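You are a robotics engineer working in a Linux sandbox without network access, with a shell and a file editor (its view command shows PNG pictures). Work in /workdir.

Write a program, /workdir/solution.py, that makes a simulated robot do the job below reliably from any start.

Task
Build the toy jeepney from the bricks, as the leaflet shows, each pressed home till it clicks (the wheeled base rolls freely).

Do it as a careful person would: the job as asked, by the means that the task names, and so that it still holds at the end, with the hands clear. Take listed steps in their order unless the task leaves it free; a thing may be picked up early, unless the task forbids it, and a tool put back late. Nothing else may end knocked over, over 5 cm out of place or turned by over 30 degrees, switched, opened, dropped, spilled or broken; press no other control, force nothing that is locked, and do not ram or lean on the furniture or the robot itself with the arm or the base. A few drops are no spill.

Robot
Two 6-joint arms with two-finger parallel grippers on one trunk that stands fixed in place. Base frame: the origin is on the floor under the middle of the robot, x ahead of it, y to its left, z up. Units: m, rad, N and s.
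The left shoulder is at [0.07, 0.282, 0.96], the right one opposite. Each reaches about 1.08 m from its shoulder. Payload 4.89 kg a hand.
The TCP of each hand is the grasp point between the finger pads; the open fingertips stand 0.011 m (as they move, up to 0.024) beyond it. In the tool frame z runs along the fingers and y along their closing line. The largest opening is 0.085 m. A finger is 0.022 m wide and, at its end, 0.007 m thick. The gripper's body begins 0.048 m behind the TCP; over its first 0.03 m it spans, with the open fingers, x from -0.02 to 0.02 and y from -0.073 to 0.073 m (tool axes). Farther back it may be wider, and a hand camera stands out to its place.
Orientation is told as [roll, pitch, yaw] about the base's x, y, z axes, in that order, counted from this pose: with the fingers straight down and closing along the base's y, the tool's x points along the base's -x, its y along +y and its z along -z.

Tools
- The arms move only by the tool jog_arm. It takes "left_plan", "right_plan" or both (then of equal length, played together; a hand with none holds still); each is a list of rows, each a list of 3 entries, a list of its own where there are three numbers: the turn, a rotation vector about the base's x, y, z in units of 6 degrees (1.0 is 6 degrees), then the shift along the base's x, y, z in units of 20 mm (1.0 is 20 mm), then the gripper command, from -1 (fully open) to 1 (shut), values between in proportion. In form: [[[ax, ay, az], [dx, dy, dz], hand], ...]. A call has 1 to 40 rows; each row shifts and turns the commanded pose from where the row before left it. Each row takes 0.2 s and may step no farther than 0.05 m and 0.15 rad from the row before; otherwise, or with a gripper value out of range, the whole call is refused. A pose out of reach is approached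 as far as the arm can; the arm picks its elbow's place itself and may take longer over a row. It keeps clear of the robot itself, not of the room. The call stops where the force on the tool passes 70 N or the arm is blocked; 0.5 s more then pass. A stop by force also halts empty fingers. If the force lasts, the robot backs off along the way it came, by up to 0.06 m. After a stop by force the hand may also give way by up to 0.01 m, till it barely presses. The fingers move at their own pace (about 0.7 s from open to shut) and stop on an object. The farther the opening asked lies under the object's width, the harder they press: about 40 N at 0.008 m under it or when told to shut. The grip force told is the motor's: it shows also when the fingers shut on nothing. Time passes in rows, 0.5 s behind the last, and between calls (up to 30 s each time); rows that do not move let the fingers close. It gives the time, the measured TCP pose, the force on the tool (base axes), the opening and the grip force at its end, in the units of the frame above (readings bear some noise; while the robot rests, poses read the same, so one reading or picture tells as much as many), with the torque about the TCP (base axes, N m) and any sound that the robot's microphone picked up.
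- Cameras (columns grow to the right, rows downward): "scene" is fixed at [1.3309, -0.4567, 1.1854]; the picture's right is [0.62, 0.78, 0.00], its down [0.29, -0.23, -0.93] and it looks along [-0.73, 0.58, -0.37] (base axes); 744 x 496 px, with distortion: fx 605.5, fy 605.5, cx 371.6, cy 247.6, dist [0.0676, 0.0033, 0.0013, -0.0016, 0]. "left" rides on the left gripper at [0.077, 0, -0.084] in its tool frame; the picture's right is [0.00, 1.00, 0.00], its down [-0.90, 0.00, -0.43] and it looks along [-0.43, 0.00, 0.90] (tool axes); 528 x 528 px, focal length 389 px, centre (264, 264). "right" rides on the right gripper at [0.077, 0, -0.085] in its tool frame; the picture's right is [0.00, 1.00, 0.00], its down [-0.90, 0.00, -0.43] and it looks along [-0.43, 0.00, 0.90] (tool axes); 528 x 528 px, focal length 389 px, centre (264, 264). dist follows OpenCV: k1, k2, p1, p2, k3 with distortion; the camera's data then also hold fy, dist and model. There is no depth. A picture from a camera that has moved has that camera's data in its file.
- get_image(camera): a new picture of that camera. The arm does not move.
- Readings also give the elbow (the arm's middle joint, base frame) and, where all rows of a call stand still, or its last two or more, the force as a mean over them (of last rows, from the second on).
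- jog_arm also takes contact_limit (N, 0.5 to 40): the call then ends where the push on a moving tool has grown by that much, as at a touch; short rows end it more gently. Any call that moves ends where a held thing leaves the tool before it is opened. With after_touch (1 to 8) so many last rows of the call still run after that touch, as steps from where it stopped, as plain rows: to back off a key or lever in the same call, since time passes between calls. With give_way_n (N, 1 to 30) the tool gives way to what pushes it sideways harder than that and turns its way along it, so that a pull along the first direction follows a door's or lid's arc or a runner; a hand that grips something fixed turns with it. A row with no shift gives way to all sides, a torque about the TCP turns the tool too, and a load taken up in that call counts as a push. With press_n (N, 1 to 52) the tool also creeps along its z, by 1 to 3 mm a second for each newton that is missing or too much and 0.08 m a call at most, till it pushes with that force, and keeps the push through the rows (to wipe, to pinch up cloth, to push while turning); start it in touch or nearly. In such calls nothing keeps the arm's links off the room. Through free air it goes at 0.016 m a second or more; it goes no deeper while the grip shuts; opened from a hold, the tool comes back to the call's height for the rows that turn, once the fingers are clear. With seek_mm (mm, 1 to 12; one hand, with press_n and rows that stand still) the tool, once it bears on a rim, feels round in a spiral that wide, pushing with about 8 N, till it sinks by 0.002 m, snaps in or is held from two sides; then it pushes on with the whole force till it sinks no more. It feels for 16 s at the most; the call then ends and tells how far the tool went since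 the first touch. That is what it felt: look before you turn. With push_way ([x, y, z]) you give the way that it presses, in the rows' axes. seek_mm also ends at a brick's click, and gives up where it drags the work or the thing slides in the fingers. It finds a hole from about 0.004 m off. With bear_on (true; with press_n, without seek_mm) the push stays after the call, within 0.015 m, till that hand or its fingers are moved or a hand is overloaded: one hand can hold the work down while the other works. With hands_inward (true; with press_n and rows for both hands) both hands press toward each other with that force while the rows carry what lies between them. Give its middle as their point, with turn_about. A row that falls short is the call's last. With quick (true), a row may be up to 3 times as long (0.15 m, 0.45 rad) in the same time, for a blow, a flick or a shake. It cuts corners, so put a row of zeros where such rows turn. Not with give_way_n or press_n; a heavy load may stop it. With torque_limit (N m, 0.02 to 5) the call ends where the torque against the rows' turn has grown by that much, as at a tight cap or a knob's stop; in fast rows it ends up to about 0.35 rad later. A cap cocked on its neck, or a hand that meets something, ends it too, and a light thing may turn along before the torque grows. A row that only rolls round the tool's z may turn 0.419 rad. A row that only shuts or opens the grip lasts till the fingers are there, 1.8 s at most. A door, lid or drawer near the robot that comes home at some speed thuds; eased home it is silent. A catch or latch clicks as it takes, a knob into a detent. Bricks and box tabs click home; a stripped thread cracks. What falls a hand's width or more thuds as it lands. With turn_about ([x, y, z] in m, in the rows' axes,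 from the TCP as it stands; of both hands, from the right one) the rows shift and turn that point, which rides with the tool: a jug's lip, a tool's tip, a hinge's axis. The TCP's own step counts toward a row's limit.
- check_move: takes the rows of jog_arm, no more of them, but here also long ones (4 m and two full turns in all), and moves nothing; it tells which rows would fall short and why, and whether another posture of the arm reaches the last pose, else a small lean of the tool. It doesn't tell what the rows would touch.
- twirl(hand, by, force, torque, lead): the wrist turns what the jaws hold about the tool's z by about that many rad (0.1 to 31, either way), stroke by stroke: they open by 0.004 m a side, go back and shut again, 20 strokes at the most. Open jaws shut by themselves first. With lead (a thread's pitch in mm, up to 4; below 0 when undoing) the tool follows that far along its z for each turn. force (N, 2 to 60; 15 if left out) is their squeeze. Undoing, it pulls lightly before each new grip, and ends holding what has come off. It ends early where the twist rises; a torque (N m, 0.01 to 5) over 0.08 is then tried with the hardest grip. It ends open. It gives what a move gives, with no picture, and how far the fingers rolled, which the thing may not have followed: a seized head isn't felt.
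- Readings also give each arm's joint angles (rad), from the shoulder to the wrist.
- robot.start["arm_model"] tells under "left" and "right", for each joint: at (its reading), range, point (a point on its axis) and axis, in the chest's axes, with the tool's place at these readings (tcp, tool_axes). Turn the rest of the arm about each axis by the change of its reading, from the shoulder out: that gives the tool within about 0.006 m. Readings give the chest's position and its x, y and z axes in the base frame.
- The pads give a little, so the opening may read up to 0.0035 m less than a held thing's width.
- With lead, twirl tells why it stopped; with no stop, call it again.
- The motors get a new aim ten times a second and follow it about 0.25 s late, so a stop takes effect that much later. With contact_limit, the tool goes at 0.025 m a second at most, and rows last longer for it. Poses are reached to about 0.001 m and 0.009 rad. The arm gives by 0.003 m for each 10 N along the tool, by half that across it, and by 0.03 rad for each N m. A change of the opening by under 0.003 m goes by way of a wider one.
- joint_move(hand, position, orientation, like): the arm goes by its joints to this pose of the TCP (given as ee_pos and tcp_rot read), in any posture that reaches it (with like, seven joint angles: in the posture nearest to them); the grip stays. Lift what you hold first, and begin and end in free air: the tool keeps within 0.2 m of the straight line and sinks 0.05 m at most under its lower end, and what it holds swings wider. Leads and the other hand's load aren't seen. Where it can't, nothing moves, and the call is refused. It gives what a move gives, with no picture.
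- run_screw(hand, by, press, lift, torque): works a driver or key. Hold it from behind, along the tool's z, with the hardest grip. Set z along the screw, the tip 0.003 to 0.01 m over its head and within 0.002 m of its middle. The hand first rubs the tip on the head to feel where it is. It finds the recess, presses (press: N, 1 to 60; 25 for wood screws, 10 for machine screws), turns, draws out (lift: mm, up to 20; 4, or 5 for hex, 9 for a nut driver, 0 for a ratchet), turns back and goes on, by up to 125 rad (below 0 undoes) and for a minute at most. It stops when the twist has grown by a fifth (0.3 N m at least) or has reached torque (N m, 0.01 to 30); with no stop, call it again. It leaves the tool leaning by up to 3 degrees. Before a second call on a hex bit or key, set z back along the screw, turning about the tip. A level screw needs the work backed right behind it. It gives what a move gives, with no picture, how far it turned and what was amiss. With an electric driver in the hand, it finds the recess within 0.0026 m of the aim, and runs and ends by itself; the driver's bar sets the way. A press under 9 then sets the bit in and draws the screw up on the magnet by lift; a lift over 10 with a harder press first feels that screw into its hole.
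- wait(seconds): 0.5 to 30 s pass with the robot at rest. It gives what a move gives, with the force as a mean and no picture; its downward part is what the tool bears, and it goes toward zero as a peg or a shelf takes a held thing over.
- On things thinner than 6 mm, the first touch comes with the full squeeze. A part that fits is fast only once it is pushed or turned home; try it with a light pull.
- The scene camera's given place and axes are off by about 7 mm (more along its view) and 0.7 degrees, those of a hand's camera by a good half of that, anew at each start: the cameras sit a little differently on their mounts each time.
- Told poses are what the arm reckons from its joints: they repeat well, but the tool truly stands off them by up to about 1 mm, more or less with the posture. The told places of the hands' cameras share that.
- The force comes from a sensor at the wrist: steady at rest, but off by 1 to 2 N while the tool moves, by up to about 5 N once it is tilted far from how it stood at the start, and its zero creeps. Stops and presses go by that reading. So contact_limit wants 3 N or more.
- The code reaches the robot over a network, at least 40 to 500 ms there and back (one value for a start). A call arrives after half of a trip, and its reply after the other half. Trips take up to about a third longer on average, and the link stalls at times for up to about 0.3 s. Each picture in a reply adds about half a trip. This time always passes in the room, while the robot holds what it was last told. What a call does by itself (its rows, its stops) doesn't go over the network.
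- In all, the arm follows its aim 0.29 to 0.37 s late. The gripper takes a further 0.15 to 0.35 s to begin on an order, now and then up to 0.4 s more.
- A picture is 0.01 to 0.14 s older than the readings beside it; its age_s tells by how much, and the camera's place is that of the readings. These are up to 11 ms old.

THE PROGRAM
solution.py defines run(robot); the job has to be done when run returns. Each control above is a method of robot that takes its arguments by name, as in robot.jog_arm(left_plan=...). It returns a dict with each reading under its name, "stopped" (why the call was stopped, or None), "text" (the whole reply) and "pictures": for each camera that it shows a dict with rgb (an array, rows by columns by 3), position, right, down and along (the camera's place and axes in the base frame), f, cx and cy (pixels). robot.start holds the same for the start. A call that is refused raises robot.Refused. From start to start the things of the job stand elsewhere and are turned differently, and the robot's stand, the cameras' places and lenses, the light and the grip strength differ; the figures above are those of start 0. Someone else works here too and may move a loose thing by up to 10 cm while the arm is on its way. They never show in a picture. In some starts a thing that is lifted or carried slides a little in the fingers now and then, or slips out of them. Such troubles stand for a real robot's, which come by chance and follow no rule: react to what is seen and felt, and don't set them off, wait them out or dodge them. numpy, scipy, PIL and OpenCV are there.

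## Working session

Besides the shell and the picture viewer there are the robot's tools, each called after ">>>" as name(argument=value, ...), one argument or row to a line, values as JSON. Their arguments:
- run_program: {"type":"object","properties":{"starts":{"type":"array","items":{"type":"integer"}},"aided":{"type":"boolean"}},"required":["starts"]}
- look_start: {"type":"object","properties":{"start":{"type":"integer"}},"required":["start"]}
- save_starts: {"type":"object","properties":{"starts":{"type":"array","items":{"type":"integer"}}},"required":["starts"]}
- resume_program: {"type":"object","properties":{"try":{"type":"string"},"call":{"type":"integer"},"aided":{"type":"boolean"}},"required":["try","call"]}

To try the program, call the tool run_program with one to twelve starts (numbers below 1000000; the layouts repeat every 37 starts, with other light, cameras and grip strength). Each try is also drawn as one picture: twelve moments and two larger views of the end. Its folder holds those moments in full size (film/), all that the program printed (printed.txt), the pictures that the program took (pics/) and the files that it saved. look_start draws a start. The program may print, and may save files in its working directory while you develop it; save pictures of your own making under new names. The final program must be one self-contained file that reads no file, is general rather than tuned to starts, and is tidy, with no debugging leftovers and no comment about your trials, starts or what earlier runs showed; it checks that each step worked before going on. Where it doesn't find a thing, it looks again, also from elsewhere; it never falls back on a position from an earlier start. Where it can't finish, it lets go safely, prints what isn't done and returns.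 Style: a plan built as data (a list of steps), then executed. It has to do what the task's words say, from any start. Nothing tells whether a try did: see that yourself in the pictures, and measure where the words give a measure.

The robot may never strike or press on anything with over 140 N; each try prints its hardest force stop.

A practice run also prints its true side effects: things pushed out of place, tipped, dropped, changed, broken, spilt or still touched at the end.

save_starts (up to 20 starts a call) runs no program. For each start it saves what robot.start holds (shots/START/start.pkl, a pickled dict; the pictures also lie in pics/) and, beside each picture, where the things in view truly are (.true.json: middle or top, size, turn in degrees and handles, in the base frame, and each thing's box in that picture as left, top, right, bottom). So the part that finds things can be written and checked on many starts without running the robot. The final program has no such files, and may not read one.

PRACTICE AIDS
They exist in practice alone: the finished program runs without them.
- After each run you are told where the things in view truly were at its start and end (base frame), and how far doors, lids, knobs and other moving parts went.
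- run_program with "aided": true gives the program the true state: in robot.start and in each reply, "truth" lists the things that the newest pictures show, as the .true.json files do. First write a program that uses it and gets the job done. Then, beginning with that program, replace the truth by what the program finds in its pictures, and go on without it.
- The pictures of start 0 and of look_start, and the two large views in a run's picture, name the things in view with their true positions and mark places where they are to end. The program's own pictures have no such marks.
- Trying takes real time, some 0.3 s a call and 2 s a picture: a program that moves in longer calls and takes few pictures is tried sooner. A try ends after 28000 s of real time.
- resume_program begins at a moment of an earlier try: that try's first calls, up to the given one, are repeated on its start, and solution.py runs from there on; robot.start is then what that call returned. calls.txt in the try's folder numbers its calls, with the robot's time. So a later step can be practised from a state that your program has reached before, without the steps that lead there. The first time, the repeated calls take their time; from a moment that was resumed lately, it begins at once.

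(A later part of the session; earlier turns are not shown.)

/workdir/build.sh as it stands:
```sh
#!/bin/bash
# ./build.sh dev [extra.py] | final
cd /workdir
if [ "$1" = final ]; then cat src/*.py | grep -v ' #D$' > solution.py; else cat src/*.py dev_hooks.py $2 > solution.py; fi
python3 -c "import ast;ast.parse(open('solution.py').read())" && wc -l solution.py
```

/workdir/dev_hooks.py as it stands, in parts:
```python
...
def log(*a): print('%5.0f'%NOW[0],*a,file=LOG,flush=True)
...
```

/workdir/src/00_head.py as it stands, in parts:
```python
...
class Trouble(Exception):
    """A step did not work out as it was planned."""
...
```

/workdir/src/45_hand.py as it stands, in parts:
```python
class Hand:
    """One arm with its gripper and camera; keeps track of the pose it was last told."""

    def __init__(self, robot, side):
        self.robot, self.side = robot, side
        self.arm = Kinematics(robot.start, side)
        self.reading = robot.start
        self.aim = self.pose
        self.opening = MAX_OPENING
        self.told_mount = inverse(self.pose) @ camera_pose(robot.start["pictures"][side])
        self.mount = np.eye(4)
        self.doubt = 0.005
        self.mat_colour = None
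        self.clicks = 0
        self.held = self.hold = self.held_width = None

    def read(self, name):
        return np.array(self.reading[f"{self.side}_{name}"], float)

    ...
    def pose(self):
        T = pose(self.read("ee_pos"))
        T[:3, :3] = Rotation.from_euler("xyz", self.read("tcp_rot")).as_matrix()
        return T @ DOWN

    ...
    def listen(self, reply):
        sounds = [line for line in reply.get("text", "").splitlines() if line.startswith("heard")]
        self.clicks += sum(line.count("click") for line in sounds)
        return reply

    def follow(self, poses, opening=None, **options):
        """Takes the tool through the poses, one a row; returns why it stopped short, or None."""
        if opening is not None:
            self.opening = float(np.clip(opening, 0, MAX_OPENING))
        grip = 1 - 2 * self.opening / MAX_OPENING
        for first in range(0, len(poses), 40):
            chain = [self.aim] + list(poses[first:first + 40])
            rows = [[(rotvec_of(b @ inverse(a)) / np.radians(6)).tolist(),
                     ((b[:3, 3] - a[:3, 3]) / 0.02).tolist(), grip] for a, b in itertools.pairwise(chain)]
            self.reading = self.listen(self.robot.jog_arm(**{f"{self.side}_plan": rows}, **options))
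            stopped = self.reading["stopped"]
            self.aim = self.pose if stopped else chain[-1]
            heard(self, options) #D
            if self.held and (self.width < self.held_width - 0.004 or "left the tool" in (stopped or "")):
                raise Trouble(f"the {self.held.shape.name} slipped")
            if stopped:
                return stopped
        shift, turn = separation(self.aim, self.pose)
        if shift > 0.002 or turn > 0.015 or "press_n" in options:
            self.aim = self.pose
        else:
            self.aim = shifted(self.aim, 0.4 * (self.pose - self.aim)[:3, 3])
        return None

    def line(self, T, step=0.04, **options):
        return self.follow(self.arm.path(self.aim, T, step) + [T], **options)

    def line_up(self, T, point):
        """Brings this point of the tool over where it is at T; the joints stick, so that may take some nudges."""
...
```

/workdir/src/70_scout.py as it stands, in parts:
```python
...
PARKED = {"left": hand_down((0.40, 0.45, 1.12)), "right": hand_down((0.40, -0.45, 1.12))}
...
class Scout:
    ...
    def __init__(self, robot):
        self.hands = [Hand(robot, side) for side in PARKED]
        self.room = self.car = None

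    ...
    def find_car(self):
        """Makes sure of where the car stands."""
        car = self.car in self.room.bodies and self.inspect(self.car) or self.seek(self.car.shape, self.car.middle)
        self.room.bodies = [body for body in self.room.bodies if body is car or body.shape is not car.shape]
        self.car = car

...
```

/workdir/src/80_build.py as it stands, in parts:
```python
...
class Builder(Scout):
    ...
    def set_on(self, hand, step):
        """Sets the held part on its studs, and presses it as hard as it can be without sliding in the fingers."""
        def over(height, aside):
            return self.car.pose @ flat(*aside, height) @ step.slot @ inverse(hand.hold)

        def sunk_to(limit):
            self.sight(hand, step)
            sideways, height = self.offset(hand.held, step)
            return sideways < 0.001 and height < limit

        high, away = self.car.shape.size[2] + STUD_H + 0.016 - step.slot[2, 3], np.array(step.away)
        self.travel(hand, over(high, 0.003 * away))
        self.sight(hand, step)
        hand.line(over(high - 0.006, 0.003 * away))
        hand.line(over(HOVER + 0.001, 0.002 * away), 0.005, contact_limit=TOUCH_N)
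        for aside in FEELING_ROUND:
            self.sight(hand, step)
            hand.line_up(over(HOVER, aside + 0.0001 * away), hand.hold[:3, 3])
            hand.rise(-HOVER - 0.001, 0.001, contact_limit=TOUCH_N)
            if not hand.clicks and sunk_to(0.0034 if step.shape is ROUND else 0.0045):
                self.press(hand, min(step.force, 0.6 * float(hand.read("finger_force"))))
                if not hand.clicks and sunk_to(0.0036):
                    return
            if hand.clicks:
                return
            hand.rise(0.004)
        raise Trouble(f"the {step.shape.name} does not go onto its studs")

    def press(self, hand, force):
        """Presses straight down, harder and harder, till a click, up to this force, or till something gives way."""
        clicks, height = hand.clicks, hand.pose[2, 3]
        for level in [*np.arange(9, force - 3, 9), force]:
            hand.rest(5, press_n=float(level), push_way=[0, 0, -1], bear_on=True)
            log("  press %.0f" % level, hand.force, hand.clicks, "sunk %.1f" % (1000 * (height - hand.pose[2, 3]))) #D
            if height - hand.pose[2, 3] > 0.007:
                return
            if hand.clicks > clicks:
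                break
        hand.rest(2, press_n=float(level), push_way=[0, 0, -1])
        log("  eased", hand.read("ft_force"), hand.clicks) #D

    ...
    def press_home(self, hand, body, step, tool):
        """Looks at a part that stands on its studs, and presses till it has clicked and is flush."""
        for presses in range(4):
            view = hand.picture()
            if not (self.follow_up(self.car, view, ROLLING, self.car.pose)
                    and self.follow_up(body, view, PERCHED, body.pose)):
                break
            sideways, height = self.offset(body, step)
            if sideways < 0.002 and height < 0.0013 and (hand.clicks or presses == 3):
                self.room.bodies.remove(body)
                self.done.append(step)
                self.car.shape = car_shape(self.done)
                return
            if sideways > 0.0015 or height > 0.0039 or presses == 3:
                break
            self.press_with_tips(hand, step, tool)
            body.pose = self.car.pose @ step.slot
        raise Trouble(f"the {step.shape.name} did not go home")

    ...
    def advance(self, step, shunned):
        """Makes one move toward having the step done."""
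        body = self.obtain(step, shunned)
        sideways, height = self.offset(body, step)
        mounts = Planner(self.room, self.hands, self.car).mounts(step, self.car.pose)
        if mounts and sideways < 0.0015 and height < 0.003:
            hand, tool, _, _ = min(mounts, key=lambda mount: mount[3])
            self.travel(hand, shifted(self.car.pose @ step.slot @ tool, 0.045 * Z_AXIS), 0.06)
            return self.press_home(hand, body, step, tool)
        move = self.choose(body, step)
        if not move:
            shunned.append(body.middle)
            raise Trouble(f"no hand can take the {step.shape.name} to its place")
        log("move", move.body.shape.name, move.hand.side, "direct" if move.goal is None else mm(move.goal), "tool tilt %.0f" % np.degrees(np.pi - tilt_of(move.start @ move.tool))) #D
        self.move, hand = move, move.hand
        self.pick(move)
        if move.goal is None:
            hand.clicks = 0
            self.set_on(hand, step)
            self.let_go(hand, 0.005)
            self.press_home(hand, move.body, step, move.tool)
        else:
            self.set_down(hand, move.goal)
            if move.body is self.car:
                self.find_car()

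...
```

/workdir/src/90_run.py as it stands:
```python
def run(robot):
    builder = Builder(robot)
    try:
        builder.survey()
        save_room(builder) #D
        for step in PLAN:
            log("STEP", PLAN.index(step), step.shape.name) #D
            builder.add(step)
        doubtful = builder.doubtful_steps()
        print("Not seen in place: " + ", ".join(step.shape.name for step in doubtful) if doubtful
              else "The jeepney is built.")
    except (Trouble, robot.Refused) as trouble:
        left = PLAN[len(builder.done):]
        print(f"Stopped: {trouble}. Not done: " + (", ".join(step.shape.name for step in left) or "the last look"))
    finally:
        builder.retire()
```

```bash
cd /workdir && python3 - <<'E'
def sub(p,a,b):
    s=open(p).read(); assert s.count(a)>=1,(p,a); open(p,'w').write(s.replace(a,b,1))
sub('src/45_hand.py','''            self.reading = self.listen(self.robot.jog_arm(**{f"{self.side}_plan": rows}, **options))
''','''            try:
                self.reading = self.listen(self.robot.jog_arm(**{f"{self.side}_plan": rows}, **options))
            except self.robot.Refused as refusal:
                raise Trouble(f"a move was refused ({refusal})") from refusal
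''')
sub('src/45_hand.py','''        self.clicks += sum(line.count("click") for line in sounds)
''','''        self.clicks.extend(line for line in sounds if "click" in line)
''')
sub('src/45_hand.py','def __init__(self, robot, side):\n        self.robot, self.side = robot, side','def __init__(self, robot, side, clicks):\n        self.robot, self.side, self.clicks = robot, side, clicks')
sub('src/45_hand.py','        self.clicks = 0\n','')
sub('src/70_scout.py','        self.hands = [Hand(robot, side) for side in PARKED]','        self.clicks = []\n        self.hands = [Hand(robot, side, self.clicks) for side in PARKED]')
s=open('src/80_build.py').read()
s=s.replace('hand.clicks = 0','self.clicks.clear()').replace('clicks, height = hand.clicks, hand.pose[2, 3]','height = hand.pose[2, 3]').replace('if hand.clicks > clicks:','if self.clicks:').replace('hand.force, hand.clicks,','hand.force, len(self.clicks),').replace('hand.read("ft_force"), hand.clicks)','hand.read("ft_force"), len(self.clicks))').replace('hand.clicks','self.clicks')
s=s.replace('''        """Makes one move toward having the step done."""
''','''        """Makes one move toward having the step done."""
        if self.car not in self.room.bodies:
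            self.find_car()
''')
s=s.replace('''                self.done.append(step)
''','''                self.done.append(step)
                self.clicks.clear()
''')
s=s.replace('''            if sideways > 0.0015 or height > 0.0039 or presses == 3:
                break
''','''            if sideways > 0.0015 or height > 0.0039 or presses == 3:
                break
            self.clicks.clear()
''')
s=s.replace('self.press(hand, min(step.force, 0.6 * float(hand.read("finger_force"))))','self.press(hand, np.clip(0.6 * hand.read("finger_force"), 9, step.force))')
open('src/80_build.py','w').write(s)
E
sed -i 's/except (Trouble, robot.Refused) as trouble/except Trouble as trouble/' src/90_run.py
grep -n "clicks" src/*.py; ./build.sh dev
```

```text
src/00_head.py:5:and pressed until it clicks.  All lengths are in metres, all poses are 4x4
src/45_hand.py:4:    def __init__(self, robot, side, clicks):
src/45_hand.py:5:        self.robot, self.side, self.clicks = robot, side, clicks
src/45_hand.py:41:        self.clicks.extend(line for line in sounds if "click" in line)
src/70_scout.py:15:        self.clicks = []
src/70_scout.py:16:        self.hands = [Hand(robot, side, self.clicks) for side in PARKED]
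src/80_build.py:132:            if not self.clicks and sunk_to(0.0034 if step.shape is ROUND else 0.0045):
src/80_build.py:134:                if not self.clicks and sunk_to(0.0036):
src/80_build.py:136:            if self.clicks:
src/80_build.py:146:            log("  press %.0f" % level, hand.force, len(self.clicks), "sunk %.1f" % (1000 * (height - hand.pose[2, 3]))) #D
src/80_build.py:149:            if self.clicks:
src/80_build.py:152:        log("  eased", hand.read("ft_force"), len(self.clicks)) #D
src/80_build.py:173:            if sideways < 0.002 and height < 0.0013 and (self.clicks or presses == 3):
src/80_build.py:176:                self.clicks.clear()
src/80_build.py:181:            self.clicks.clear()
src/80_build.py:240:            self.clicks.clear()
2025 solution.py
```

>>> run_program(
  starts=[0,5,6,19,28,11],
  aided=true,
)

```text
start 0: the program ran to its end; ended at 1334 s after 724 calls; force stops 0; side effects: none; picture: runs/017_start0/film.png
truly, at the start (base frame, m): dark grey wheeled base middle [0.624, 0.081, 0.747], turned 71.0 degrees; red two-by-four brick middle [0.731, 0.01, 0.741], turned 92.0 degrees; red two-by-four brick middle [0.878, 0.062, 0.741], turned -94.0 degrees; blue two-by-four brick middle [0.699, 0.265, 0.741], turned -92.0 degrees; green two-by-two brick middle [0.519, 0.217, 0.741], turned -17.0 degrees; yellow round brick middle [0.749, 0.234, 0.741], turned -106.0 degrees; yellow round brick middle [1.042, 0.145, 0.732], turned 131.0 degrees; green two-by-two sloped brick middle [0.322, 0.073, 0.732], turned 105.0 degrees; white one-by-four window frame middle [0.913, 0.185, 0.75], turned 175.0 degrees; white one-by-four window frame middle [0.397, 0.0, 0.75], turned 13.0 degrees; white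 one-by-four window frame middle [0.423, 0.296, 0.75], turned -179.0 degrees; yellow two-by-six building plate middle [0.489, 0.064, 0.734], turned -5.0 degrees; yellow two-by-six building plate middle [0.738, 0.16, 0.734], turned 106.0 degrees; orange two-by-two brick middle [0.583, 0.227, 0.741], turned 90.0 degrees; red one-by-two brick middle [0.447, 0.258, 0.741], turned 108.0 degrees; jeepney leaflet middle [0.664, 0.431, 0.853], turned 2.0 degrees
truly, at the end (base frame, m): dark grey wheeled base middle [0.622, 0.113, 0.747], turned 60.0 degrees; red two-by-four brick middle [0.619, 0.077, 0.773], turned 60.0 degrees; red two-by-four brick middle [0.592, 0.093, 0.773], turned -120.0 degrees; blue two-by-four brick middle [0.63, 0.127, 0.773], turned 150.0 degrees; green two-by-two brick middle [0.646, 0.154, 0.773], turned -120.0 degrees; yellow round brick middle [0.671, 0.149, 0.773], turned -137.0 degrees; yellow round brick middle [0.629, 0.173, 0.773], turned 158.0 degrees; green two-by-two sloped brick middle [0.646, 0.154, 0.792], turned 60.0 degrees; white one-by-four window frame middle [0.634, 0.134, 0.802], turned -30.0 degrees; white one-by-four window frame middle [0.626, 0.073, 0.802], turned 60.0 degrees; white one-by-four window frame middle [0.585, 0.097, 0.802], turned -120.0 degrees; yellow two-by-six building plate middle [0.628, 0.091, 0.824], turned -120.0 degrees; yellow two-by-six building plate middle [0.6, 0.107, 0.824], turned 60.0 degrees; orange two-by-two brick middle [0.606, 0.085, 0.837], turned 60.0 degrees; red one-by-two brick middle [0.634, 0.134, 0.837], turned 150.0 degrees; jeepney leaflet middle [0.664, 0.431, 0.853], turned 2.0 degrees
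truly, parts that move: toy wheel turns from 0 (shut) to 360 (open) degrees: -0 at the start, -73.9 to 46.6 on the way, 25.6 at the end
The jeepney is built.
done 14 cpu 298

start 5: the program ran to its end; ended at 1606 s after 883 calls; force stops 0; side effects: none; picture: runs/017_start5/film.png
truly, at the start (base frame, m): dark grey wheeled base middle [0.639, 0.248, 0.747], turned -16.0 degrees; red two-by-four brick middle [0.856, 0.197, 0.741], turned 165.0 degrees; red two-by-four brick middle [0.966, 0.177, 0.741], turned -70.0 degrees; blue two-by-four brick middle [0.587, 0.112, 0.741], turned -165.0 degrees; green two-by-two brick middle [0.789, 0.018, 0.741], turned -95.0 degrees; yellow round brick middle [0.683, 0.119, 0.741], turned 29.0 degrees; yellow round brick middle [1.0, -0.028, 0.732], turned 127.0 degrees; green two-by-two sloped brick middle [0.669, 0.051, 0.741], turned -104.0 degrees; white one-by-four window frame middle [0.97, 0.063, 0.75], turned -172.0 degrees; white one-by-four window frame middle [0.442, 0.009, 0.75], turned -135.0 degrees; white one-by-four window frame middle [0.426, 0.273, 0.75], turned -101.0 degrees; yellow two-by-six building plate middle [0.501, 0.168, 0.734], turned 68.0 degrees; yellow two-by-six building plate middle [0.788, 0.265, 0.734], turned -158.0 degrees; orange two-by-two brick middle [0.802, 0.066, 0.741], turned -177.0 degrees; red one-by-two brick middle [0.381, 0.237, 0.732], turned 72.0 degrees; toy wheel middle [0.603, 0.3, 0.743], turned to -0.0 degrees (shut 0.0, open 360.0)
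truly, at the end (base frame, m): dark grey wheeled base middle [0.681, 0.192, 0.747], turned -9.0 degrees; red two-by-four brick middle [0.715, 0.202, 0.773], turned 171.0 degrees; red two-by-four brick middle [0.71, 0.171, 0.773], turned -9.0 degrees; blue two-by-four brick middle [0.665, 0.194, 0.773], turned -99.0 degrees; green two-by-two brick middle [0.634, 0.199, 0.773], turned -9.0 degrees; yellow round brick middle [0.629, 0.224, 0.773], turned -70.0 degrees; yellow round brick middle [0.622, 0.176, 0.773], turned -122.0 degrees; green two-by-two sloped brick middle [0.634, 0.199, 0.792], turned 171.0 degrees; white one-by-four window frame middle [0.657, 0.195, 0.802], turned -99.0 degrees; white one-by-four window frame middle [0.709, 0.163, 0.802], turned 171.0 degrees; white one-by-four window frame middle [0.716, 0.21, 0.802], turned -9.0 degrees; yellow two-by-six building plate middle [0.694, 0.173, 0.824], turned -9.0 degrees; yellow two-by-six building plate middle [0.699, 0.205, 0.824], turned 171.0 degrees; orange two-by-two brick middle [0.713, 0.187, 0.837], turned 171.0 degrees; red one-by-two brick middle [0.657, 0.195, 0.837], turned -99.0 degrees
truly, parts that move: toy wheel turns from 0 (shut) to 360 (open) degrees: -0 at the start, -3.5 to 155.6 on the way, 86.5 at the end
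The jeepney is built.
done 14 cpu 360

start 6: the program ran to its end; ended at 1476 s after 740 calls; force stops 0; side effects: none; picture: runs/017_start6/film.png
truly, at the start (base frame, m): dark grey wheeled base middle [0.648, 0.106, 0.747], turned 12.0 degrees; red two-by-four brick middle [1.047, 0.063, 0.732], turned -119.0 degrees; red two-by-four brick middle [0.786, 0.234, 0.741], turned 93.0 degrees; blue two-by-four brick middle [0.777, 0.086, 0.741], turned -73.0 degrees; green two-by-two brick middle [0.308, 0.07, 0.732], turned 70.0 degrees; yellow round brick middle [0.831, 0.233, 0.741], turned 106.0 degrees; yellow round brick middle [0.76, 0.176, 0.741], turned 12.0 degrees; green two-by-two sloped brick middle [0.393, 0.199, 0.741], turned 23.0 degrees; white one-by-four window frame middle [0.963, 0.153, 0.75], turned 157.0 degrees; white one-by-four window frame middle [0.317, -0.005, 0.741], turned 129.0 degrees; white one-by-four window frame middle [0.321, 0.205, 0.741], turned -179.0 degrees; yellow two-by-six building plate middle [0.488, 0.22, 0.734], turned -126.0 degrees; yellow two-by-six building plate middle [0.503, 0.0, 0.734], turned 171.0 degrees; orange two-by-two brick middle [0.623, 0.224, 0.741], turned 128.0 degrees; red one-by-two brick middle [0.329, 0.147, 0.728], turned 87.0 degrees; toy wheel middle [0.592, 0.135, 0.743], turned to -0.0 degrees (shut 0.0, open 360.0)
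truly, at the end (base frame, m): dark grey wheeled base middle [0.663, 0.109, 0.747], turned 12.0 degrees; red two-by-four brick middle [0.629, 0.118, 0.773], turned -168.0 degrees; red two-by-four brick middle [0.635, 0.087, 0.773], turned 12.0 degrees; blue two-by-four brick middle [0.679, 0.112, 0.773], turned 102.0 degrees; green two-by-two brick middle [0.71, 0.119, 0.773], turned -78.0 degrees; yellow round brick middle [0.713, 0.144, 0.773], turned 28.0 degrees; yellow round brick middle [0.723, 0.097, 0.773], turned 114.0 degrees; green two-by-two sloped brick middle [0.71, 0.119, 0.792], turned 12.0 degrees; white one-by-four window frame middle [0.627, 0.126, 0.802], turned 12.0 degrees; white one-by-four window frame middle [0.637, 0.079, 0.802], turned 12.0 degrees; white one-by-four window frame middle [0.687, 0.114, 0.802], turned 102.0 degrees; yellow two-by-six building plate middle [0.644, 0.121, 0.824], turned -168.0 degrees; yellow two-by-six building plate middle [0.651, 0.09, 0.824], turned 12.0 degrees; orange two-by-two brick middle [0.632, 0.102, 0.837], turned 102.0 degrees; red one-by-two brick middle [0.687, 0.114, 0.837], turned 102.0 degrees; jeepney leaflet middle [0.698, 0.449, 0.853], turned 1.0 degrees
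truly, parts that move: toy wheel turns from 0 (shut) to 360 (open) degrees: -0 at the start, -3.1 to 79.6 on the way, 41.8 at the end; white chest top drawer slides from 0 (shut) to 300 (open) mm: 0 at the start, 0 to 0 on the way, 0 at the end
The jeepney is built.
done 14 cpu 232

start 19: the program ran to its end; ended at 2226 s after 1192 calls; force stops 0; side effects: none; picture: runs/017_start19/film.png
truly, at the start (base frame, m): dark grey wheeled base middle [0.638, -0.069, 0.747], turned 49.0 degrees; red two-by-four brick middle [0.629, 0.052, 0.741], turned 76.0 degrees; red two-by-four brick middle [0.829, -0.168, 0.741], turned 33.0 degrees; blue two-by-four brick middle [0.784, -0.045, 0.741], turned 98.0 degrees; green two-by-two brick middle [0.492, -0.174, 0.737], turned -85.0 degrees; yellow round brick middle [0.733, -0.429, 0.732], turned 148.0 degrees; yellow round brick middle [0.559, -0.144, 0.741], turned 75.0 degrees; green two-by-two sloped brick middle [0.37, 0.1, 0.736], turned 41.0 degrees; white one-by-four window frame middle [0.815, -0.266, 0.75], turned 125.0 degrees; white one-by-four window frame middle [0.446, 0.194, 0.746], turned 168.0 degrees; white one-by-four window frame middle [0.286, 0.036, 0.728], turned 77.0 degrees; yellow two-by-six building plate middle [0.594, 0.127, 0.734], turned 61.0 degrees; yellow two-by-six building plate middle [0.465, -0.007, 0.734], turned 135.0 degrees; orange two-by-two brick middle [0.721, 0.0, 0.741], turned -3.0 degrees; red one-by-two brick middle [0.432, -0.088, 0.741], turned -166.0 degrees; toy wheel middle [0.64, -0.006, 0.743], turned to 0.0 degrees (shut 0.0, open 360.0)
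truly, at the end (base frame, m): dark grey wheeled base middle [0.612, -0.06, 0.747], turned 76.0 degrees; red two-by-four brick middle [0.62, -0.095, 0.773], turned 76.0 degrees; red two-by-four brick middle [0.588, -0.087, 0.773], turned 76.0 degrees; blue two-by-four brick middle [0.616, -0.044, 0.773], turned -14.0 degrees; green two-by-two brick middle [0.623, -0.013, 0.773], turned 166.0 degrees; yellow round brick middle [0.649, -0.011, 0.773], turned 164.0 degrees; green two-by-two sloped brick middle [0.623, -0.013, 0.792], turned 76.0 degrees; white one-by-four window frame middle [0.627, -0.097, 0.802], turned 76.0 degrees; white one-by-four window frame middle [0.581, -0.085, 0.802], turned -104.0 degrees; white one-by-four window frame middle [0.286, 0.036, 0.728], turned 77.0 degrees; yellow two-by-six building plate middle [0.594, 0.127, 0.734], turned 61.0 degrees; yellow two-by-six building plate middle [0.466, -0.007, 0.734], turned 135.0 degrees; orange two-by-two brick middle [0.721, 0.0, 0.741], turned -3.0 degrees; red one-by-two brick middle [0.432, -0.089, 0.741], turned -166.0 degrees
truly, parts that move: toy wheel turns from 0 (shut) to 360 (open) degrees: 0 at the start, -144.2 to 49.1 on the way, -97.5 at the end
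Stopped: the arm did not arrive (None). Not done: white window frame, yellow two-by-six plate, yellow two-by-six plate, orange two-by-two brick, red one-by-two brick
done 9 cpu 459

start 28: the program ran to its end; ended at 74 s after 37 calls; force stops 0; side effects: none; picture: runs/017_start28/film.png
truly, at the start (base frame, m): dark grey wheeled base middle [0.414, 0.277, 0.743], turned -2.0 degrees; red two-by-four brick middle [0.802, 0.251, 0.741], turned 84.0 degrees; red two-by-four brick middle [1.038, 0.106, 0.738], turned 60.0 degrees; blue two-by-four brick middle [0.535, 0.227, 0.741], turned -106.0 degrees; green two-by-two brick middle [0.723, 0.262, 0.741], turned -12.0 degrees; yellow round brick middle [0.794, 0.01, 0.741], turned -33.0 degrees; yellow round brick middle [0.844, 0.054, 0.741], turned -132.0 degrees; green two-by-two sloped brick middle [0.63, 0.273, 0.741], turned -95.0 degrees; white one-by-four window frame middle [0.71, 0.2, 0.75], turned 151.0 degrees; white one-by-four window frame middle [0.607, 0.203, 0.75], turned -103.0 degrees; white one-by-four window frame middle [0.636, 0.089, 0.75], turned 75.0 degrees; yellow two-by-six building plate middle [0.366, 0.029, 0.725], turned 88.0 degrees; yellow two-by-six building plate middle [0.713, 0.039, 0.734], turned -105.0 degrees; orange two-by-two brick middle [0.521, 0.068, 0.741], turned -178.0 degrees; red one-by-two brick middle [0.544, 0.133, 0.741], turned 54.0 degrees; beige project board middle [0.715, 0.15, 0.724], turned 0.0 degrees
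truly, at the end (base frame, m): dark grey wheeled base middle [0.414, 0.277, 0.743], turned -2.0 degrees; red two-by-four brick middle [0.802, 0.251, 0.741], turned 84.0 degrees; red two-by-four brick middle [1.038, 0.106, 0.738], turned 60.0 degrees; blue two-by-four brick middle [0.535, 0.227, 0.741], turned -106.0 degrees; green two-by-two brick middle [0.723, 0.262, 0.741], turned -12.0 degrees; yellow round brick middle [0.794, 0.01, 0.741], turned -33.0 degrees; yellow round brick middle [0.844, 0.054, 0.741], turned -132.0 degrees; green two-by-two sloped brick middle [0.63, 0.273, 0.741], turned -95.0 degrees; white one-by-four window frame middle [0.71, 0.2, 0.75], turned 151.0 degrees; white one-by-four window frame middle [0.607, 0.203, 0.75], turned -103.0 degrees; white one-by-four window frame middle [0.636, 0.089, 0.75], turned 75.0 degrees; yellow two-by-six building plate middle [0.366, 0.029, 0.725], turned 88.0 degrees; yellow two-by-six building plate middle [0.713, 0.039, 0.734], turned -105.0 degrees; orange two-by-two brick middle [0.521, 0.068, 0.741], turned -178.0 degrees; red one-by-two brick middle [0.544, 0.133, 0.741], turned 54.0 degrees; toy wheel middle [0.464, 0.316, 0.743], turned to -0.7 degrees (shut 0.0, open 360.0)
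truly, parts that move: toy wheel turns from 0 (shut) to 360 (open) degrees: -0.7 at the start, -1.7 to 6.8 on the way, -0.7 at the end
Stopped: the arm did not arrive (None). Not done: red two-by-four brick, red two-by-four brick, blue two-by-four brick, green two-by-two brick, yellow round brick, yellow round brick, green sloped brick, white window frame, white window frame, white window frame, yellow two-by-six plate, yellow two-by-six plate, orange two-by-two brick, red one-by-two brick
done 0 cpu 6

start 11: the program ran to its end; ended at 909 s after 469 calls; force stops 0; side effects: none; picture: runs/017_start11/film.png
truly, at the start (base frame, m): dark grey wheeled base middle [0.579, 0.168, 0.747], turned -180.0 degrees; red two-by-four brick middle [0.973, 0.011, 0.738], turned -55.0 degrees; red two-by-four brick middle [0.647, -0.075, 0.737], turned 0.0 degrees; blue two-by-four brick middle [0.626, 0.054, 0.741], turned -59.0 degrees; green two-by-two brick middle [0.708, 0.025, 0.741], turned 156.0 degrees; yellow round brick middle [0.886, 0.072, 0.741], turned 135.0 degrees; yellow round brick middle [0.834, 0.015, 0.741], turned 109.0 degrees; green two-by-two sloped brick middle [0.556, -0.078, 0.737], turned 72.0 degrees; white one-by-four window frame middle [0.733, 0.111, 0.75], turned 126.0 degrees; white one-by-four window frame middle [0.782, -0.049, 0.75], turned -71.0 degrees; white one-by-four window frame middle [0.386, 0.042, 0.75], turned -4.0 degrees; yellow two-by-six building plate middle [0.326, 0.168, 0.731], turned 88.0 degrees; yellow two-by-six building plate middle [0.421, 0.188, 0.734], turned 179.0 degrees; orange two-by-two brick middle [0.551, -0.014, 0.741], turned -165.0 degrees; red one-by-two brick middle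 [0.292, 0.049, 0.732], turned 58.0 degrees; jeepney leaflet middle [0.667, 0.378, 0.853], turned -1.0 degrees
truly, at the end (base frame, m): dark grey wheeled base middle [0.534, 0.166, 0.747], turned -177.0 degrees; red two-by-four brick middle [0.501, 0.18, 0.773], turned -177.0 degrees; red two-by-four brick middle [0.503, 0.148, 0.773], turned 3.0 degrees; blue two-by-four brick middle [0.55, 0.167, 0.773], turned 93.0 degrees; green two-by-two brick middle [0.582, 0.169, 0.773], turned -87.0 degrees; yellow round brick middle [0.886, 0.072, 0.741], turned 135.0 degrees; yellow round brick middle [0.592, 0.145, 0.773], turned -146.0 degrees; green two-by-two sloped brick middle [0.555, -0.078, 0.737], turned 72.0 degrees; white one-by-four window frame middle [0.733, 0.111, 0.75], turned 126.0 degrees; white one-by-four window frame middle [0.782, -0.049, 0.75], turned -71.0 degrees; white one-by-four window frame middle [0.386, 0.042, 0.75], turned -4.0 degrees; yellow two-by-six building plate middle [0.326, 0.168, 0.731], turned 88.0 degrees; yellow two-by-six building plate middle [0.421, 0.188, 0.734], turned 179.0 degrees; orange two-by-two brick middle [0.551, -0.014, 0.741], turned -165.0 degrees; red one-by-two brick middle [0.292, 0.049, 0.732], turned 58.0 degrees; jeepney leaflet middle [0.667, 0.378, 0.853], turned -1.0 degrees
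truly, parts that move: toy wheel turns from 0 (shut) to 360 (open) degrees: 0 at the start, -29.3 to 187.1 on the way, 172.5 at the end
Stopped: no hand can take the yellow round brick to its place. Not done: yellow round brick, yellow round brick, green sloped brick, white window frame, white window frame, white window frame, yellow two-by-six plate, yellow two-by-six plate, orange two-by-two brick, red one-by-two brick
done 4 cpu 160
```

```bash
cd /workdir; cat > brief.sh <<'E'
#!/bin/bash
# brief.sh run-dir : the notable lines of a log
grep -E "STEP|TROUBLE|seek|found|move |final|survey|calibr|thud|Traceback|left the tool|stopped.*(force|block)" $1/log.txt | grep -v "touch" | sed -E 's/two-by-|one-by-//; s/ brick//; s/tool tilt/t/; s/ +/ /g' | cut -c1-${2:-150} | awk '/STEP/{printf "\n%s S%s:",$1,$3;next} /direct/{printf " [%s]",substr($(NF-3),1,1);next} {printf "\n    %s",$0}'; echo
E
chmod +x brief.sh; for s in 0 5 6; do echo == $s; ./brief.sh runs/017_start$s; done
```

```text
== 0

     103 calibrated [0.79, 0.78, 0.79, 0.73, 0.7, 0.6, 0.61, 0.77]
     103 survey 15 bodies; min score 1.26 [array([ 2. , 4.1, 2.4, 0.2, -0.2, 0. ]), array([-4.1, -0.4, 3.1, -0.2, -0.2, 0.4])]
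103 S0: [l]
165 S1: [l]
235 S2: [l]
383 S3: [l]
429 S4: [l]
463 S5:
     469 move yellow round left [800.8 213.1 729. 0. -0. 36.4] t 32 [l]
530 S6: [l]
     620 TROUBLE the green sloped did not go home [l]
676 S7: [l]
719 S8: [r]
813 S9: [l]
885 S10: [l]
947 S11: [l]
     1001 TROUBLE the yellow six plate did not go home
     1018 seek jeepney [0.6 0.1 0.8]
     1036 found [('jeepney', 1.55, 'err [ 0.5 0.8 -0.3] tilt 0')]
1075 S12:
     1090 move jeepney right [621.6 111.8 728.8 0. 0. 59.7] t 0 [l]
1238 S13: [l]
     1325 final [0.62, 0.62, 0.74, 0.63, 0.48, 0.62, 0.62, 0.64, 0.68, 0.81, 0.65, 0.71, 0.72, 0.66, 0.69]
== 5

     88 calibrated [0.53, 0.42, 0.51, 0.7, 0.81, 0.83, 0.81, 0.86]
     88 survey 15 bodies; min score 1.41 [array([-1.4, 0.4, 11.7, 0.4, 0.2, 0. ]), array([ 0.3, -0.3, 3.1, 0.1, -0.2, -0. ])]
88 S0:
     123 move wheeled base left [632. 232.3 728.8 -0. 0. 164.2] t 0 [l]
206 S1:
     212 seek red four [1. 0.2 0.7]
     223 found [('red four', 1.85, 'err [-0.7 -0.1 -0.9] tilt 0')]
     228 move red four left [791.9 171.9 729. 0. -0. 105.8] t 15 [l]
299 S2: [l]
355 S3: [l]
     378 > stopped in row 8 (left hand): the held thing left the tool; the commanded pose is now the measured one w 0.0
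     378 TROUBLE the green two slipped
     386 seek green two [0.7 0.1 0.8]
     403 found [('green two', 1.79, 'err [-0.7 0.5 -0.8] tilt 0')] [l]
448 S4: [l]
488 S5:
     505 move yellow round right [731.6 52. 729. 0. -0. -10.8] t 32 [l]
     551 TROUBLE the yellow round slipped
     560 seek yellow round [0.7 0.1 0.8]
     578 found [('yellow round', 1.67, 'err [-0.6 0.7 -0.6] tilt 0')] [l]
626 S6: [l]
668 S7:
     682 move white window frame right [452.1 252.7 729. 0. 0. 79.1] t 0 [l]
775 S8: [l]
820 S9:
     827 move white window frame left [771.8 151.9 729. -0. -0. 75.2] t 25 [l]
886 S10: [l]
948 S11: [l]
     995 TROUBLE the yellow six plate did not go home
     1011 seek jeepney [0.7 0.2 0.8]
     1032 found [('jeepney', 1.53, 'err [-0.7 -0.3 -0.4] tilt 0')]
     1062 seek yellow six plate [0.7 0.2 0.8]
     1072 found [('yellow six plate', 1.75, 'err [-0.1 0.4 -0.4] tilt 0')]
1082 S12:
     1096 move jeepney left [671.9 192.2 728.8 -0. 0. 171.6] t 0 [l]
1184 S13: [r]
     1318 TROUBLE the red two did not go home
     1374 TROUBLE the red two did not go home
     1396 seek red two [0.7 0.2 0.8]
     1408 found [('red two', 1.13, 'err [-0.9 -1.1 -0.3] tilt 17'), ('red one-by-two brick', 1.17, 'err [-62.9 151.5 37. ] tilt 17')]
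     1466 TROUBLE the red two did not go home
     1481 move red two left [581.5 231. 736.8 65.2 -75.3 -75.3] t 0
     1495 TROUBLE the red two is not seen in the fingers
     1535 seek red two [0.7 0.2 0.8]
     1547 found [('red two', 1.28, 'err [ 0.6 -0.4 -2.5] tilt 19'), ('red one-by-two brick', 1.1, 'err [-66.2 160.9 37.3] tilt 19')] [l]
     1598 final [0.65, 0.84, 0.87, 0.78, 0.6, 0.81, 0.77, 0.74, 0.8, 0.82, 0.86, 0.82, 0.82, 0.79, 0.82]
== 6

     106 calibrated [0.38, 0.41, 0.73, 0.69, 0.78, 0.78, 0.75, 0.78]
     106 survey 15 bodies; min score 1.20 [array([-0.9, -0.8, -1.6, 0.1, 0.3, 0. ]), array([-4.8, 1.1, -1.5, -0. , -0.4, 0. ])]
106 S0: [l]
191 S1:
     206 move white window frame left [705.8 232.4 729. -0. -0. 157.2] t 15
     237 move red four left [846.4 153.4 729. -0. 0. 150.7] t 38 [l]
352 S2: [l]
478 S3: [l]
526 S4: [l]
570 S5: [l]
613 S6: [r]
666 S7:
     680 seek white window frame [0.6 0.1 0.7]
     693 found []
     712 found []
     748 found [('white window frame', 1.13, 'err [ 326.8 -404.2 -8.5] tilt 0')]
     842 found [('white window frame', 1.55, 'err [0.2 0.2 0.1] tilt 0')] [l]
929 S8: [l]
987 S9: [r]
1063 S10: [l]
1163 S11: [l]
1271 S12: [l]
1330 S13:
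     1348 move red two right [426.4 150.4 729. 0. -0. -93.6] t 44 [l]
     1466 final [0.63, 0.73, 0.77, 0.69, 0.54, 0.77, 0.73, 0.71, 0.78, 0.8, 0.8, 0.74, 0.75, 0.7, 0.78]
```

```bash
cd /workdir && for s in 19 11; do echo == $s; ./brief.sh runs/017_start$s; done; cat runs/017_start28/log.txt
```

```text
== 19

     98 calibrated [0.6, 0.7, 0.65, 0.72, 0.69, 0.76, 0.81, 0.77]
     98 survey 15 bodies; min score 1.18 [array([ 1.5, 4.5, 2.1, -0.1, -0.2, 0. ]), array([-5.3, 0.1, -3.5, 0.1, -0. , 0.1])]
98 S0: [r]
192 S1: [r]
239 S2: [r]
353 S3: [r]
397 S4: [r]
     495 TROUBLE the yellow round does not go onto its studs [r]
     630 TROUBLE the yellow round does not go onto its studs [r]
     731 TROUBLE the car is no longer where it was [r]
     872 TROUBLE the yellow round does not go onto its studs [r]
948 S5: [r]
1015 S6: [r]
     1114 TROUBLE the green sloped does not go onto its studs [r]
     1243 TROUBLE the green sloped does not go onto its studs [r]
     1366 TROUBLE the green sloped does not go onto its studs [r]
1485 S7: [r]
1540 S8: [r]
1669 S9:
     1689 move white window frame right [ 474.4 93.4 729. -0. 0. -103.3] t 44
     1698 TROUBLE the arm did not arrive (None)
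     1730 move white window frame right [ 474.4 93.4 729. 0. 0. -103.2] t 44
     1742 TROUBLE the arm did not arrive (None)
     1774 move white window frame right [ 474.4 93.4 729. -0. 0. -103.2] t 44
     1786 TROUBLE the arm did not arrive (None)
     1816 move white window frame right [ 474.4 93.4 729. -0. -0. -103.3] t 44
     1825 TROUBLE the arm did not arrive (None)
     1854 move white window frame right [ 474.4 93.4 729. -0. -0. -103.2] t 44
     1864 TROUBLE the arm did not arrive (None)
     1892 move white window frame right [ 474.4 93.4 729. -0. -0. -103.3] t 44
     1902 TROUBLE the arm did not arrive (None)
     1931 move white window frame right [ 474.4 93.4 729. -0. 0. -103.2] t 44
     1943 TROUBLE the arm did not arrive (None)
     1971 move white window frame right [ 474.4 93.4 729. 0. -0. -103.2] t 44
     1980 TROUBLE the arm did not arrive (None)
     2009 move white window frame right [ 474.4 93.4 729. -0. -0. -103.2] t 44
     2020 TROUBLE the arm did not arrive (None)
     2050 move white window frame right [ 474.4 93.4 729. -0. 0. -103.3] t 44
     2060 TROUBLE the arm did not arrive (None)
     2089 move white window frame right [ 474.4 93.4 729. 0. 0. -103.2] t 44
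     2098 TROUBLE the arm did not arrive (None)
     2127 move white window frame right [ 474.4 93.4 729. 0. 0. -103.3] t 44
     2139 TROUBLE the arm did not arrive (None)
     2168 move white window frame right [ 474.4 93.4 729. 0. -0. -103.2] t 44
     2180 TROUBLE the arm did not arrive (None)
     2209 move white window frame right [ 474.4 93.4 729. -0. 0. -103.2] t 44
     2218 TROUBLE the arm did not arrive (None)
== 11

     102 calibrated [0.56, 0.57, 0.51, 0.67, 0.8, 0.8, 0.71, 0.81]
     102 survey 15 bodies; min score 1.33 [array([-2.6, 1.6, 4. , -0.1, -0.4, 0.1]), array([3. , 2. , 3.1, 0. , 0.1, 0.4])]
102 S0: [l]
198 S1:
     207 move red four right [786.2 178.6 729. 0. -0. 125.5] t 33 [l]
348 S2: [r]
     457 TROUBLE the blue four does not go onto its studs [r]
     507 TROUBLE the blue four is no longer where it was
     535 seek blue four [0.6 0.1 0.7]
     545 found [('blue four', 1.8, 'err [-0.3 0.5 -0.6] tilt 0')] [r]
616 S3: [r]
680 S4: [l]
     754 TROUBLE the yellow round did not go home
     779 TROUBLE no hand can take the yellow round to its place
     805 TROUBLE no hand can take the yellow round to its place
     830 TROUBLE the yellow round did not go home
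     838 seek yellow round [0.6 0.1 0.8]
     854 found [('yellow round', 1.5, 'err [-1.1 0.2 -0.9] tilt 0')]
     862 TROUBLE no hand can take the yellow round to its place
     885 TROUBLE no hand can take the yellow round to its place
   69     > right hand out of reach, approached as far as the arm can: row 8 (row 8: the arm would meet the other arm; short by 0.002 m and 0. w 85.3
```

```bash
cd /workdir && cat > seat.sh <<'E'
#!/bin/bash
# seat.sh run-dir from to
awk -v a=$2 -v b=$3 '$1>=a && $1<=b' $1/log.txt | grep -vE "touch w|eased|inspect|down \[|width" | sed -E 's/ +/ /g; s/\[ /[/g' | cut -c1-${4:-110}
E
chmod +x seat.sh; ./seat.sh runs/017_start19 410 500 | head -75
```

```text
 414 track 71 brick 0.83 [-0.3 -0.3 0. 0.2 -0. -0. ] 
 419 track 72 brick 0.74 [-0. -0.5 0.4 -0.5 0. 0. ] 
 419 track 72 jeepney 0.74 [-0.2 -0.3 0.1 0. 0. 0. ] 
 423 track 73 brick 0.75 [0. -0.2 0.2 -0.1 0. -0. ] 
 423 track 73 jeepney 0.67 [-0.1 -0.2 0. -0. 0. 0. ] err [0.8 -0.1 0.1] tilt 0
 428 lined up [-0.09, -0.24, -0.0] tol 0.35
 430 track 74 brick 0.76 [-0. -0.1 0.3 0.1 0. 0. ] 
 430 track 74 jeepney 0.68 [-1.1 0.7 0.1 0. 0. 0.7] err [0.6 0.5 0.1] tilt 0
 430 offset [1.8 -0.6 5. 0. 0.3 -0.8] side 1.8 high 5.0
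 434 track 75 brick 0.73 [-0. -0.1 0.1 0.1 0. 0. ] 
 434 track 75 jeepney 0.68 [0. 0.1 -0.1 -0. -0. 0. ] err [0.5 0.5 0. ] tilt 0
 440 lined up [0.01, -0.12, -0.0] tol 0.39
 442 track 76 brick 0.77 [0. -0.1 0.2 0.2 0. 0. ] 
 442 track 76 jeepney 0.68 [-1.1 0.5 0.1 -0. -0. 0.8] err [0.4 0. 0.1] tilt 0
 442 offset [1.9 -0.5 5.3 0.2 -0. -0.7] side 1.9 high 5.3
 445 track 77 brick 0.71 [-0. -0.1 0.1 0.1 0. 0. ] 
 445 track 77 jeepney 0.68 [-0.8 0.3 -0.1 0. -0. 0.1] err [0.7 0.6 0. ] tilt 0
 453 lined up [-0.42, 0.05, -0.0] tol 0.46
 454 track 78 brick 0.75 [0. -0.1 0.2 0.1 -0. 0. ] 
 454 track 78 jeepney 0.68 [-1.3 1. -0. 0. -0.1 0.9] err [1.1 0.1 -0. ] tilt 0
 454 offset [2.7 -1.1 5.5 0.4 0.1 -0.7] side 2.7 high 5.5
 457 track 79 brick 0.77 [0. 0. 0.1 0.2 0. 0. ] 
 457 track 79 jeepney 0.69 [-0.3 -0.2 -0. 0. 0. 0.1] err [1.1 -0.2 -0.1] tilt 0
 460 lined up [-0.18, 0.08, -0.0] tol 0.28
 462 track 80 brick 0.77 [-0. -0. 0.1 -0. 0. -0. ] 
 462 track 80 jeepney 0.65 [-2.4 1. 0.3 -0. 0.1 1. ] err [0.8 0.5 0.2] tilt 0
 462 offset [1.7 -0.9 5.9 -0.1 -0.2 -1.3] side 1.7 high 5.9
 465 track 81 brick 0.76 [0. -0.1 0.1 0. 0. -0. ] 
 465 track 81 jeepney 0.68 [-0.1 -0.1 -0.1 -0. 0. 0.1] err [0.8 0.5 0. ] tilt 0
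 473 lined up [0.24, -0.22, 0.0] tol 0.43
 474 track 82 brick 0.79 [0. -0. 0.1 0.1 0. 0. ] 
 474 track 82 jeepney 0.66 [-1.9 1.4 0.1 0. -0. 1.8] err [0.6 0.7 0.2] tilt 0
 474 offset [1.7 -2. 6. 0.2 0.3 -1.5] side 2.0 high 6.0
 478 track 83 brick 0.79 [-0. 0. -0. 0.1 0. 0. ] 
 478 track 83 jeepney 0.67 [0. -0. 0.1 -0. -0. -0. ] err [0.6 0.7 0.2] tilt 0
 480 lined up [-0.17, -0.05, 0.0] tol 0.28
 482 track 84 brick 0.78 [-0. -0. 0. -0.1 0. -0. ] 
 482 track 84 jeepney 0.67 [-1.2 0.8 -0.3 0. 0. 0.8] err [0.4 0.2 -0.1] tilt 0
 482 offset [2.2 -1.1 6. 0. -0.1 -1.1] side 2.2 high 6.0
 485 track 85 brick 0.73 [-0. -0. -0. -0.1 0. -0. ] 
 485 track 85 jeepney 0.68 [-0.2 -0.2 0.2 -0. 0. 0. ] err [0.4 -0. 0.1] tilt 0
 491 lined up [-0.16, -0.05, 0.0] tol 0.39
 493 track 86 brick 0.77 [0. 0. 0.1 0.3 0. 0. ] 
 493 track 86 jeepney 0.66 [-2.1 1. -0. 0. -0. 1. ] err [0.4 0.8 0.1] tilt 0
 493 offset [3. -1.4 6.1 0.7 -0.2 -1. ] side 3.0 high 6.1
 495 TROUBLE the yellow round brick does not go onto its studs
```

```bash
cd /workdir && ./seat.sh runs/017_start0 250 383 | head -90
```

```text
 254 track 43 brick 0.79 [0.1 0.2 0.2 0.2 0.1 0. ] 
 258 track 44 brick 0.77 [0. -0. 0.1 -0. 0. 0. ] 
 258 track 44 jeepney 0.75 [0.3 0. 0. -0. 0. -0. ] 
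 262 track 45 brick 0.74 [0. -0.2 0.2 -0.1 -0. 0. ] 
 262 track 45 jeepney 0.77 [-0.1 0.1 0.2 -0. 0. -0. ] 
 266 lined up [-0.07, -0.27, -0.0] tol 0.39
 268 track 46 brick 0.74 [-0. 0.1 0. 0.3 0. -0. ] 
 268 track 46 jeepney 0.78 [-0.1 -0. 0.1 -0. 0. 0. ] 
 268 offset [-0.2 -0.6 4.1 0.4 -0.2 0.1] side 0.7 high 4.1
 271 press 9 [-2.6 0.9 8. ] 0 sunk 0.2
 272 press 18 [-3.1 1. 16.3] 0 sunk 0.2
 274 press 24 [-3.6 2.6 22.8] 0 sunk 0.2
 275 track 47 brick 0.74 [0. -0. 0.1 0. 0. -0. ] 
 275 track 47 jeepney 0.77 [0.3 -0.3 -0.2 -0. 0. 0. ] 
 275 offset [-0.5 -0.6 3.8 0.6 0.1 0. ] side 0.7 high 3.8
 277 track 48 brick 0.74 [-0. 0. -0. 0.1 0. -0. ] 
 277 track 48 jeepney 0.77 [-0.1 -0. -0. -0. 0. -0. ] 
 282 lined up [0.01, 0.38, 0.0] tol 0.39
 283 track 49 brick 0.75 [0. -0.1 0. -0.2 -0. 0. ] 
 283 track 49 jeepney 0.78 [-0.5 0. 0.2 0.1 -0.1 -0. ] 
 283 offset [-0.2 -0.8 4. -0.2 -0. 0. ] side 0.8 high 4.0
 285 press 9 [-0.5 0.1 7.3] 0 sunk 0.0
 287 press 18 [-3.2 0.9 16.4] 0 sunk 0.1
 289 press 23 [-4.4 1.9 22. ] 0 sunk 0.4
 290 track 50 brick 0.73 [0. 0.1 0.2 1. -0. -0. ] 
 290 track 50 jeepney 0.78 [0.5 -0. 0.1 -0.1 0. -0.1] 
 290 offset [-0. -0.7 3.8 1.1 0.1 0.1] side 0.8 high 3.8
 292 track 51 brick 0.73 [-0. 0. 0. 0.1 0. -0. ] 
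 292 track 51 jeepney 0.77 [0.5 -0.1 -0.3 -0. 0. 0. ] 
 299 lined up [-0.07, 0.13, 0.0] tol 0.50
 301 track 52 brick 0.72 [-0. -0. 0.1 0.1 0. 0. ] 
 301 track 52 jeepney 0.77 [-0.1 -0.2 0.1 0. 0. -0. ] 
 301 offset [-0.1 -0.7 4.3 -0.1 -0.3 0. ] side 0.8 high 4.3
 303 press 9 [-1.2 0.9 7.5] 0 sunk 0.2
 305 press 18 [-2.9 1.4 15.9] 0 sunk 0.2
 307 press 23 [-4.6 1.8 21.8] 0 sunk 0.6
 308 track 53 brick 0.74 [0. 0.2 0.2 0.9 0. -0. ] 
 308 track 53 jeepney 0.77 [1. 0.1 0. 0. -0. -0. ] 
 308 offset [-0.1 -0.7 3.8 1.1 0.1 -0. ] side 0.7 high 3.8
 310 track 54 brick 0.74 [-0. 0. 0. 0.1 0. 0. ] 
 310 track 54 jeepney 0.76 [-0.3 -0.1 0. -0. 0. 0. ] 
 312 lined up [-0.27, -0.1, 0.0] tol 0.32
 314 track 55 brick 0.74 [0. -0. -0. -0.1 0. -0. ] 
 314 track 55 jeepney 0.77 [-1.3 0. 0.1 -0. 0. -0. ] 
 314 offset [-0.1 -0.7 4.3 -0.5 -0.3 -0.1] side 0.8 high 4.3
 316 press 9 [-0.2 0.3 7.6] 0 sunk 0.1
 318 press 18 [-3.3 1.7 15.9] 0 sunk 0.2
 320 press 24 [-5.6 2.3 22.9] 0 sunk 0.6
 321 track 56 brick 0.71 [-0. 0.2 0.2 1. 0.1 -0. ] 
 321 track 56 jeepney 0.78 [-0.8 -0.3 -0.2 0. 0. -0. ] 
 321 offset [-0.2 -0.7 3.8 0.6 0.1 -0.2] side 0.8 high 3.8
 323 track 57 brick 0.71 [-0. 0. -0. 0.1 0. -0. ] 
 323 track 57 jeepney 0.77 [0.1 -0. 0. 0. 0. -0. ] 
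 327 lined up [-0.07, 0.37, 0.0] tol 0.39
 329 track 58 brick 0.72 [-0. -0. 0.1 -0.1 0. 0. ] 
 329 track 58 jeepney 0.77 [-0.9 0.7 0. 0. 0. 0.1] 
 329 offset [0.8 -0.7 4.2 -0.1 -0.3 -0.2] side 0.9 high 4.2
 331 press 9 [0.5 0.4 7. ] 0 sunk -0.1
 333 press 18 [-3.3 1.1 15.9] 0 sunk 0.1
 335 press 24 [-5.6 2. 23. ] 0 sunk 0.3
 336 track 59 brick 0.71 [0. 0. 0.2 0.2 0.1 -0. ] 
 336 track 59 jeepney 0.77 [-0.3 -0.7 0. -0. -0. 0. ] 
 336 offset [1.2 -0.8 4. 0.2 0.1 -0.3] side 1.3 high 4.0
 337 track 60 brick 0.72 [-0. 0. -0. 0.1 0.1 0. ] 
 337 track 60 jeepney 0.77 [0.4 0.3 0.1 0. 0. -0. ] 
 340 lined up [0.26, 0.11, 0.0] tol 0.32
 341 track 61 brick 0.71 [0. -0. 0. -0. 0. 0.] 
 341 track 61 jeepney 0.77 [-0.8 -0.2 -0.2 -0. -0. 0. ] 
 341 offset [-0.9 -0.5 4.4 -0.1 -0.7 0.1] side 1.0 high 4.4
 343 press 9 [-0.9 0.3 7.4] 0 sunk 0.1
 345 press 18 [-2.7 1.4 16.3] 0 sunk 0.2
 347 press 24 [-4.2 1.5 22.5] 0 sunk 0.2
 348 track 62 brick 0.71 [-0. 0.1 -0. 0.3 0. 0. ] 
 348 track 62 jeepney 0.77 [0.6 -0.2 0.1 -0. 0. -0. ] 
 348 offset [-0.9 -0.5 3.9 0.4 -0. 0.1] side 0.9 high 3.9
 350 track 63 brick 0.71 [-0. -0. 0. 0. 0. 0.] 
 350 track 63 jeepney 0.77 [0.3 -0.1 0.2 -0. -0. 0. ] 
 354 lined up [0.01, 0.22, 0.0] tol 0.39
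 356 track 64 brick 0.70 [-0. 0. -0. -0.1 0. -0. ] 
 356 track 64 jeepney 0.76 [0.5 0.8 -0.2 0. 0. 0. ] 
 356 offset [0. 0.2 2.7 -0.3 -0.1 0. ] side 0.3 high 2.7
 358 press 9 [-1.6 1. 7.6] 0 sunk -0.1
 360 press 18 [-3.3 1. 15.9] 0 sunk 0.0
 362 press 24 [-4.7 1.7 22.4] 0 sunk 0.6
 363 track 65 brick 0.68 [0. 0.1 -0. 0.1 0.1 0. ] err [-0.1 0.4 -0.2] tilt 1
 363 track 65 jeepney 0.78 [-0.2 0.2 -0.2 -0. -0. -0. ] 
 363 offset [-0. 0.3 0. -0.5 -0.3 0. ] side 0.4 high 0.0
 368 track 66 jeepney 0.78 [-0.1 -0.1 0.3 -0. -0. 0. ] 
 368 track 66 brick 0.77 [-0.2 -0.5 -0.2 0.2 -0.1 -0.1] 
 368 offset [-0. 0.3 -0.1 -0.3 -0.3 -0. ] side 0.3 high -0.1
```

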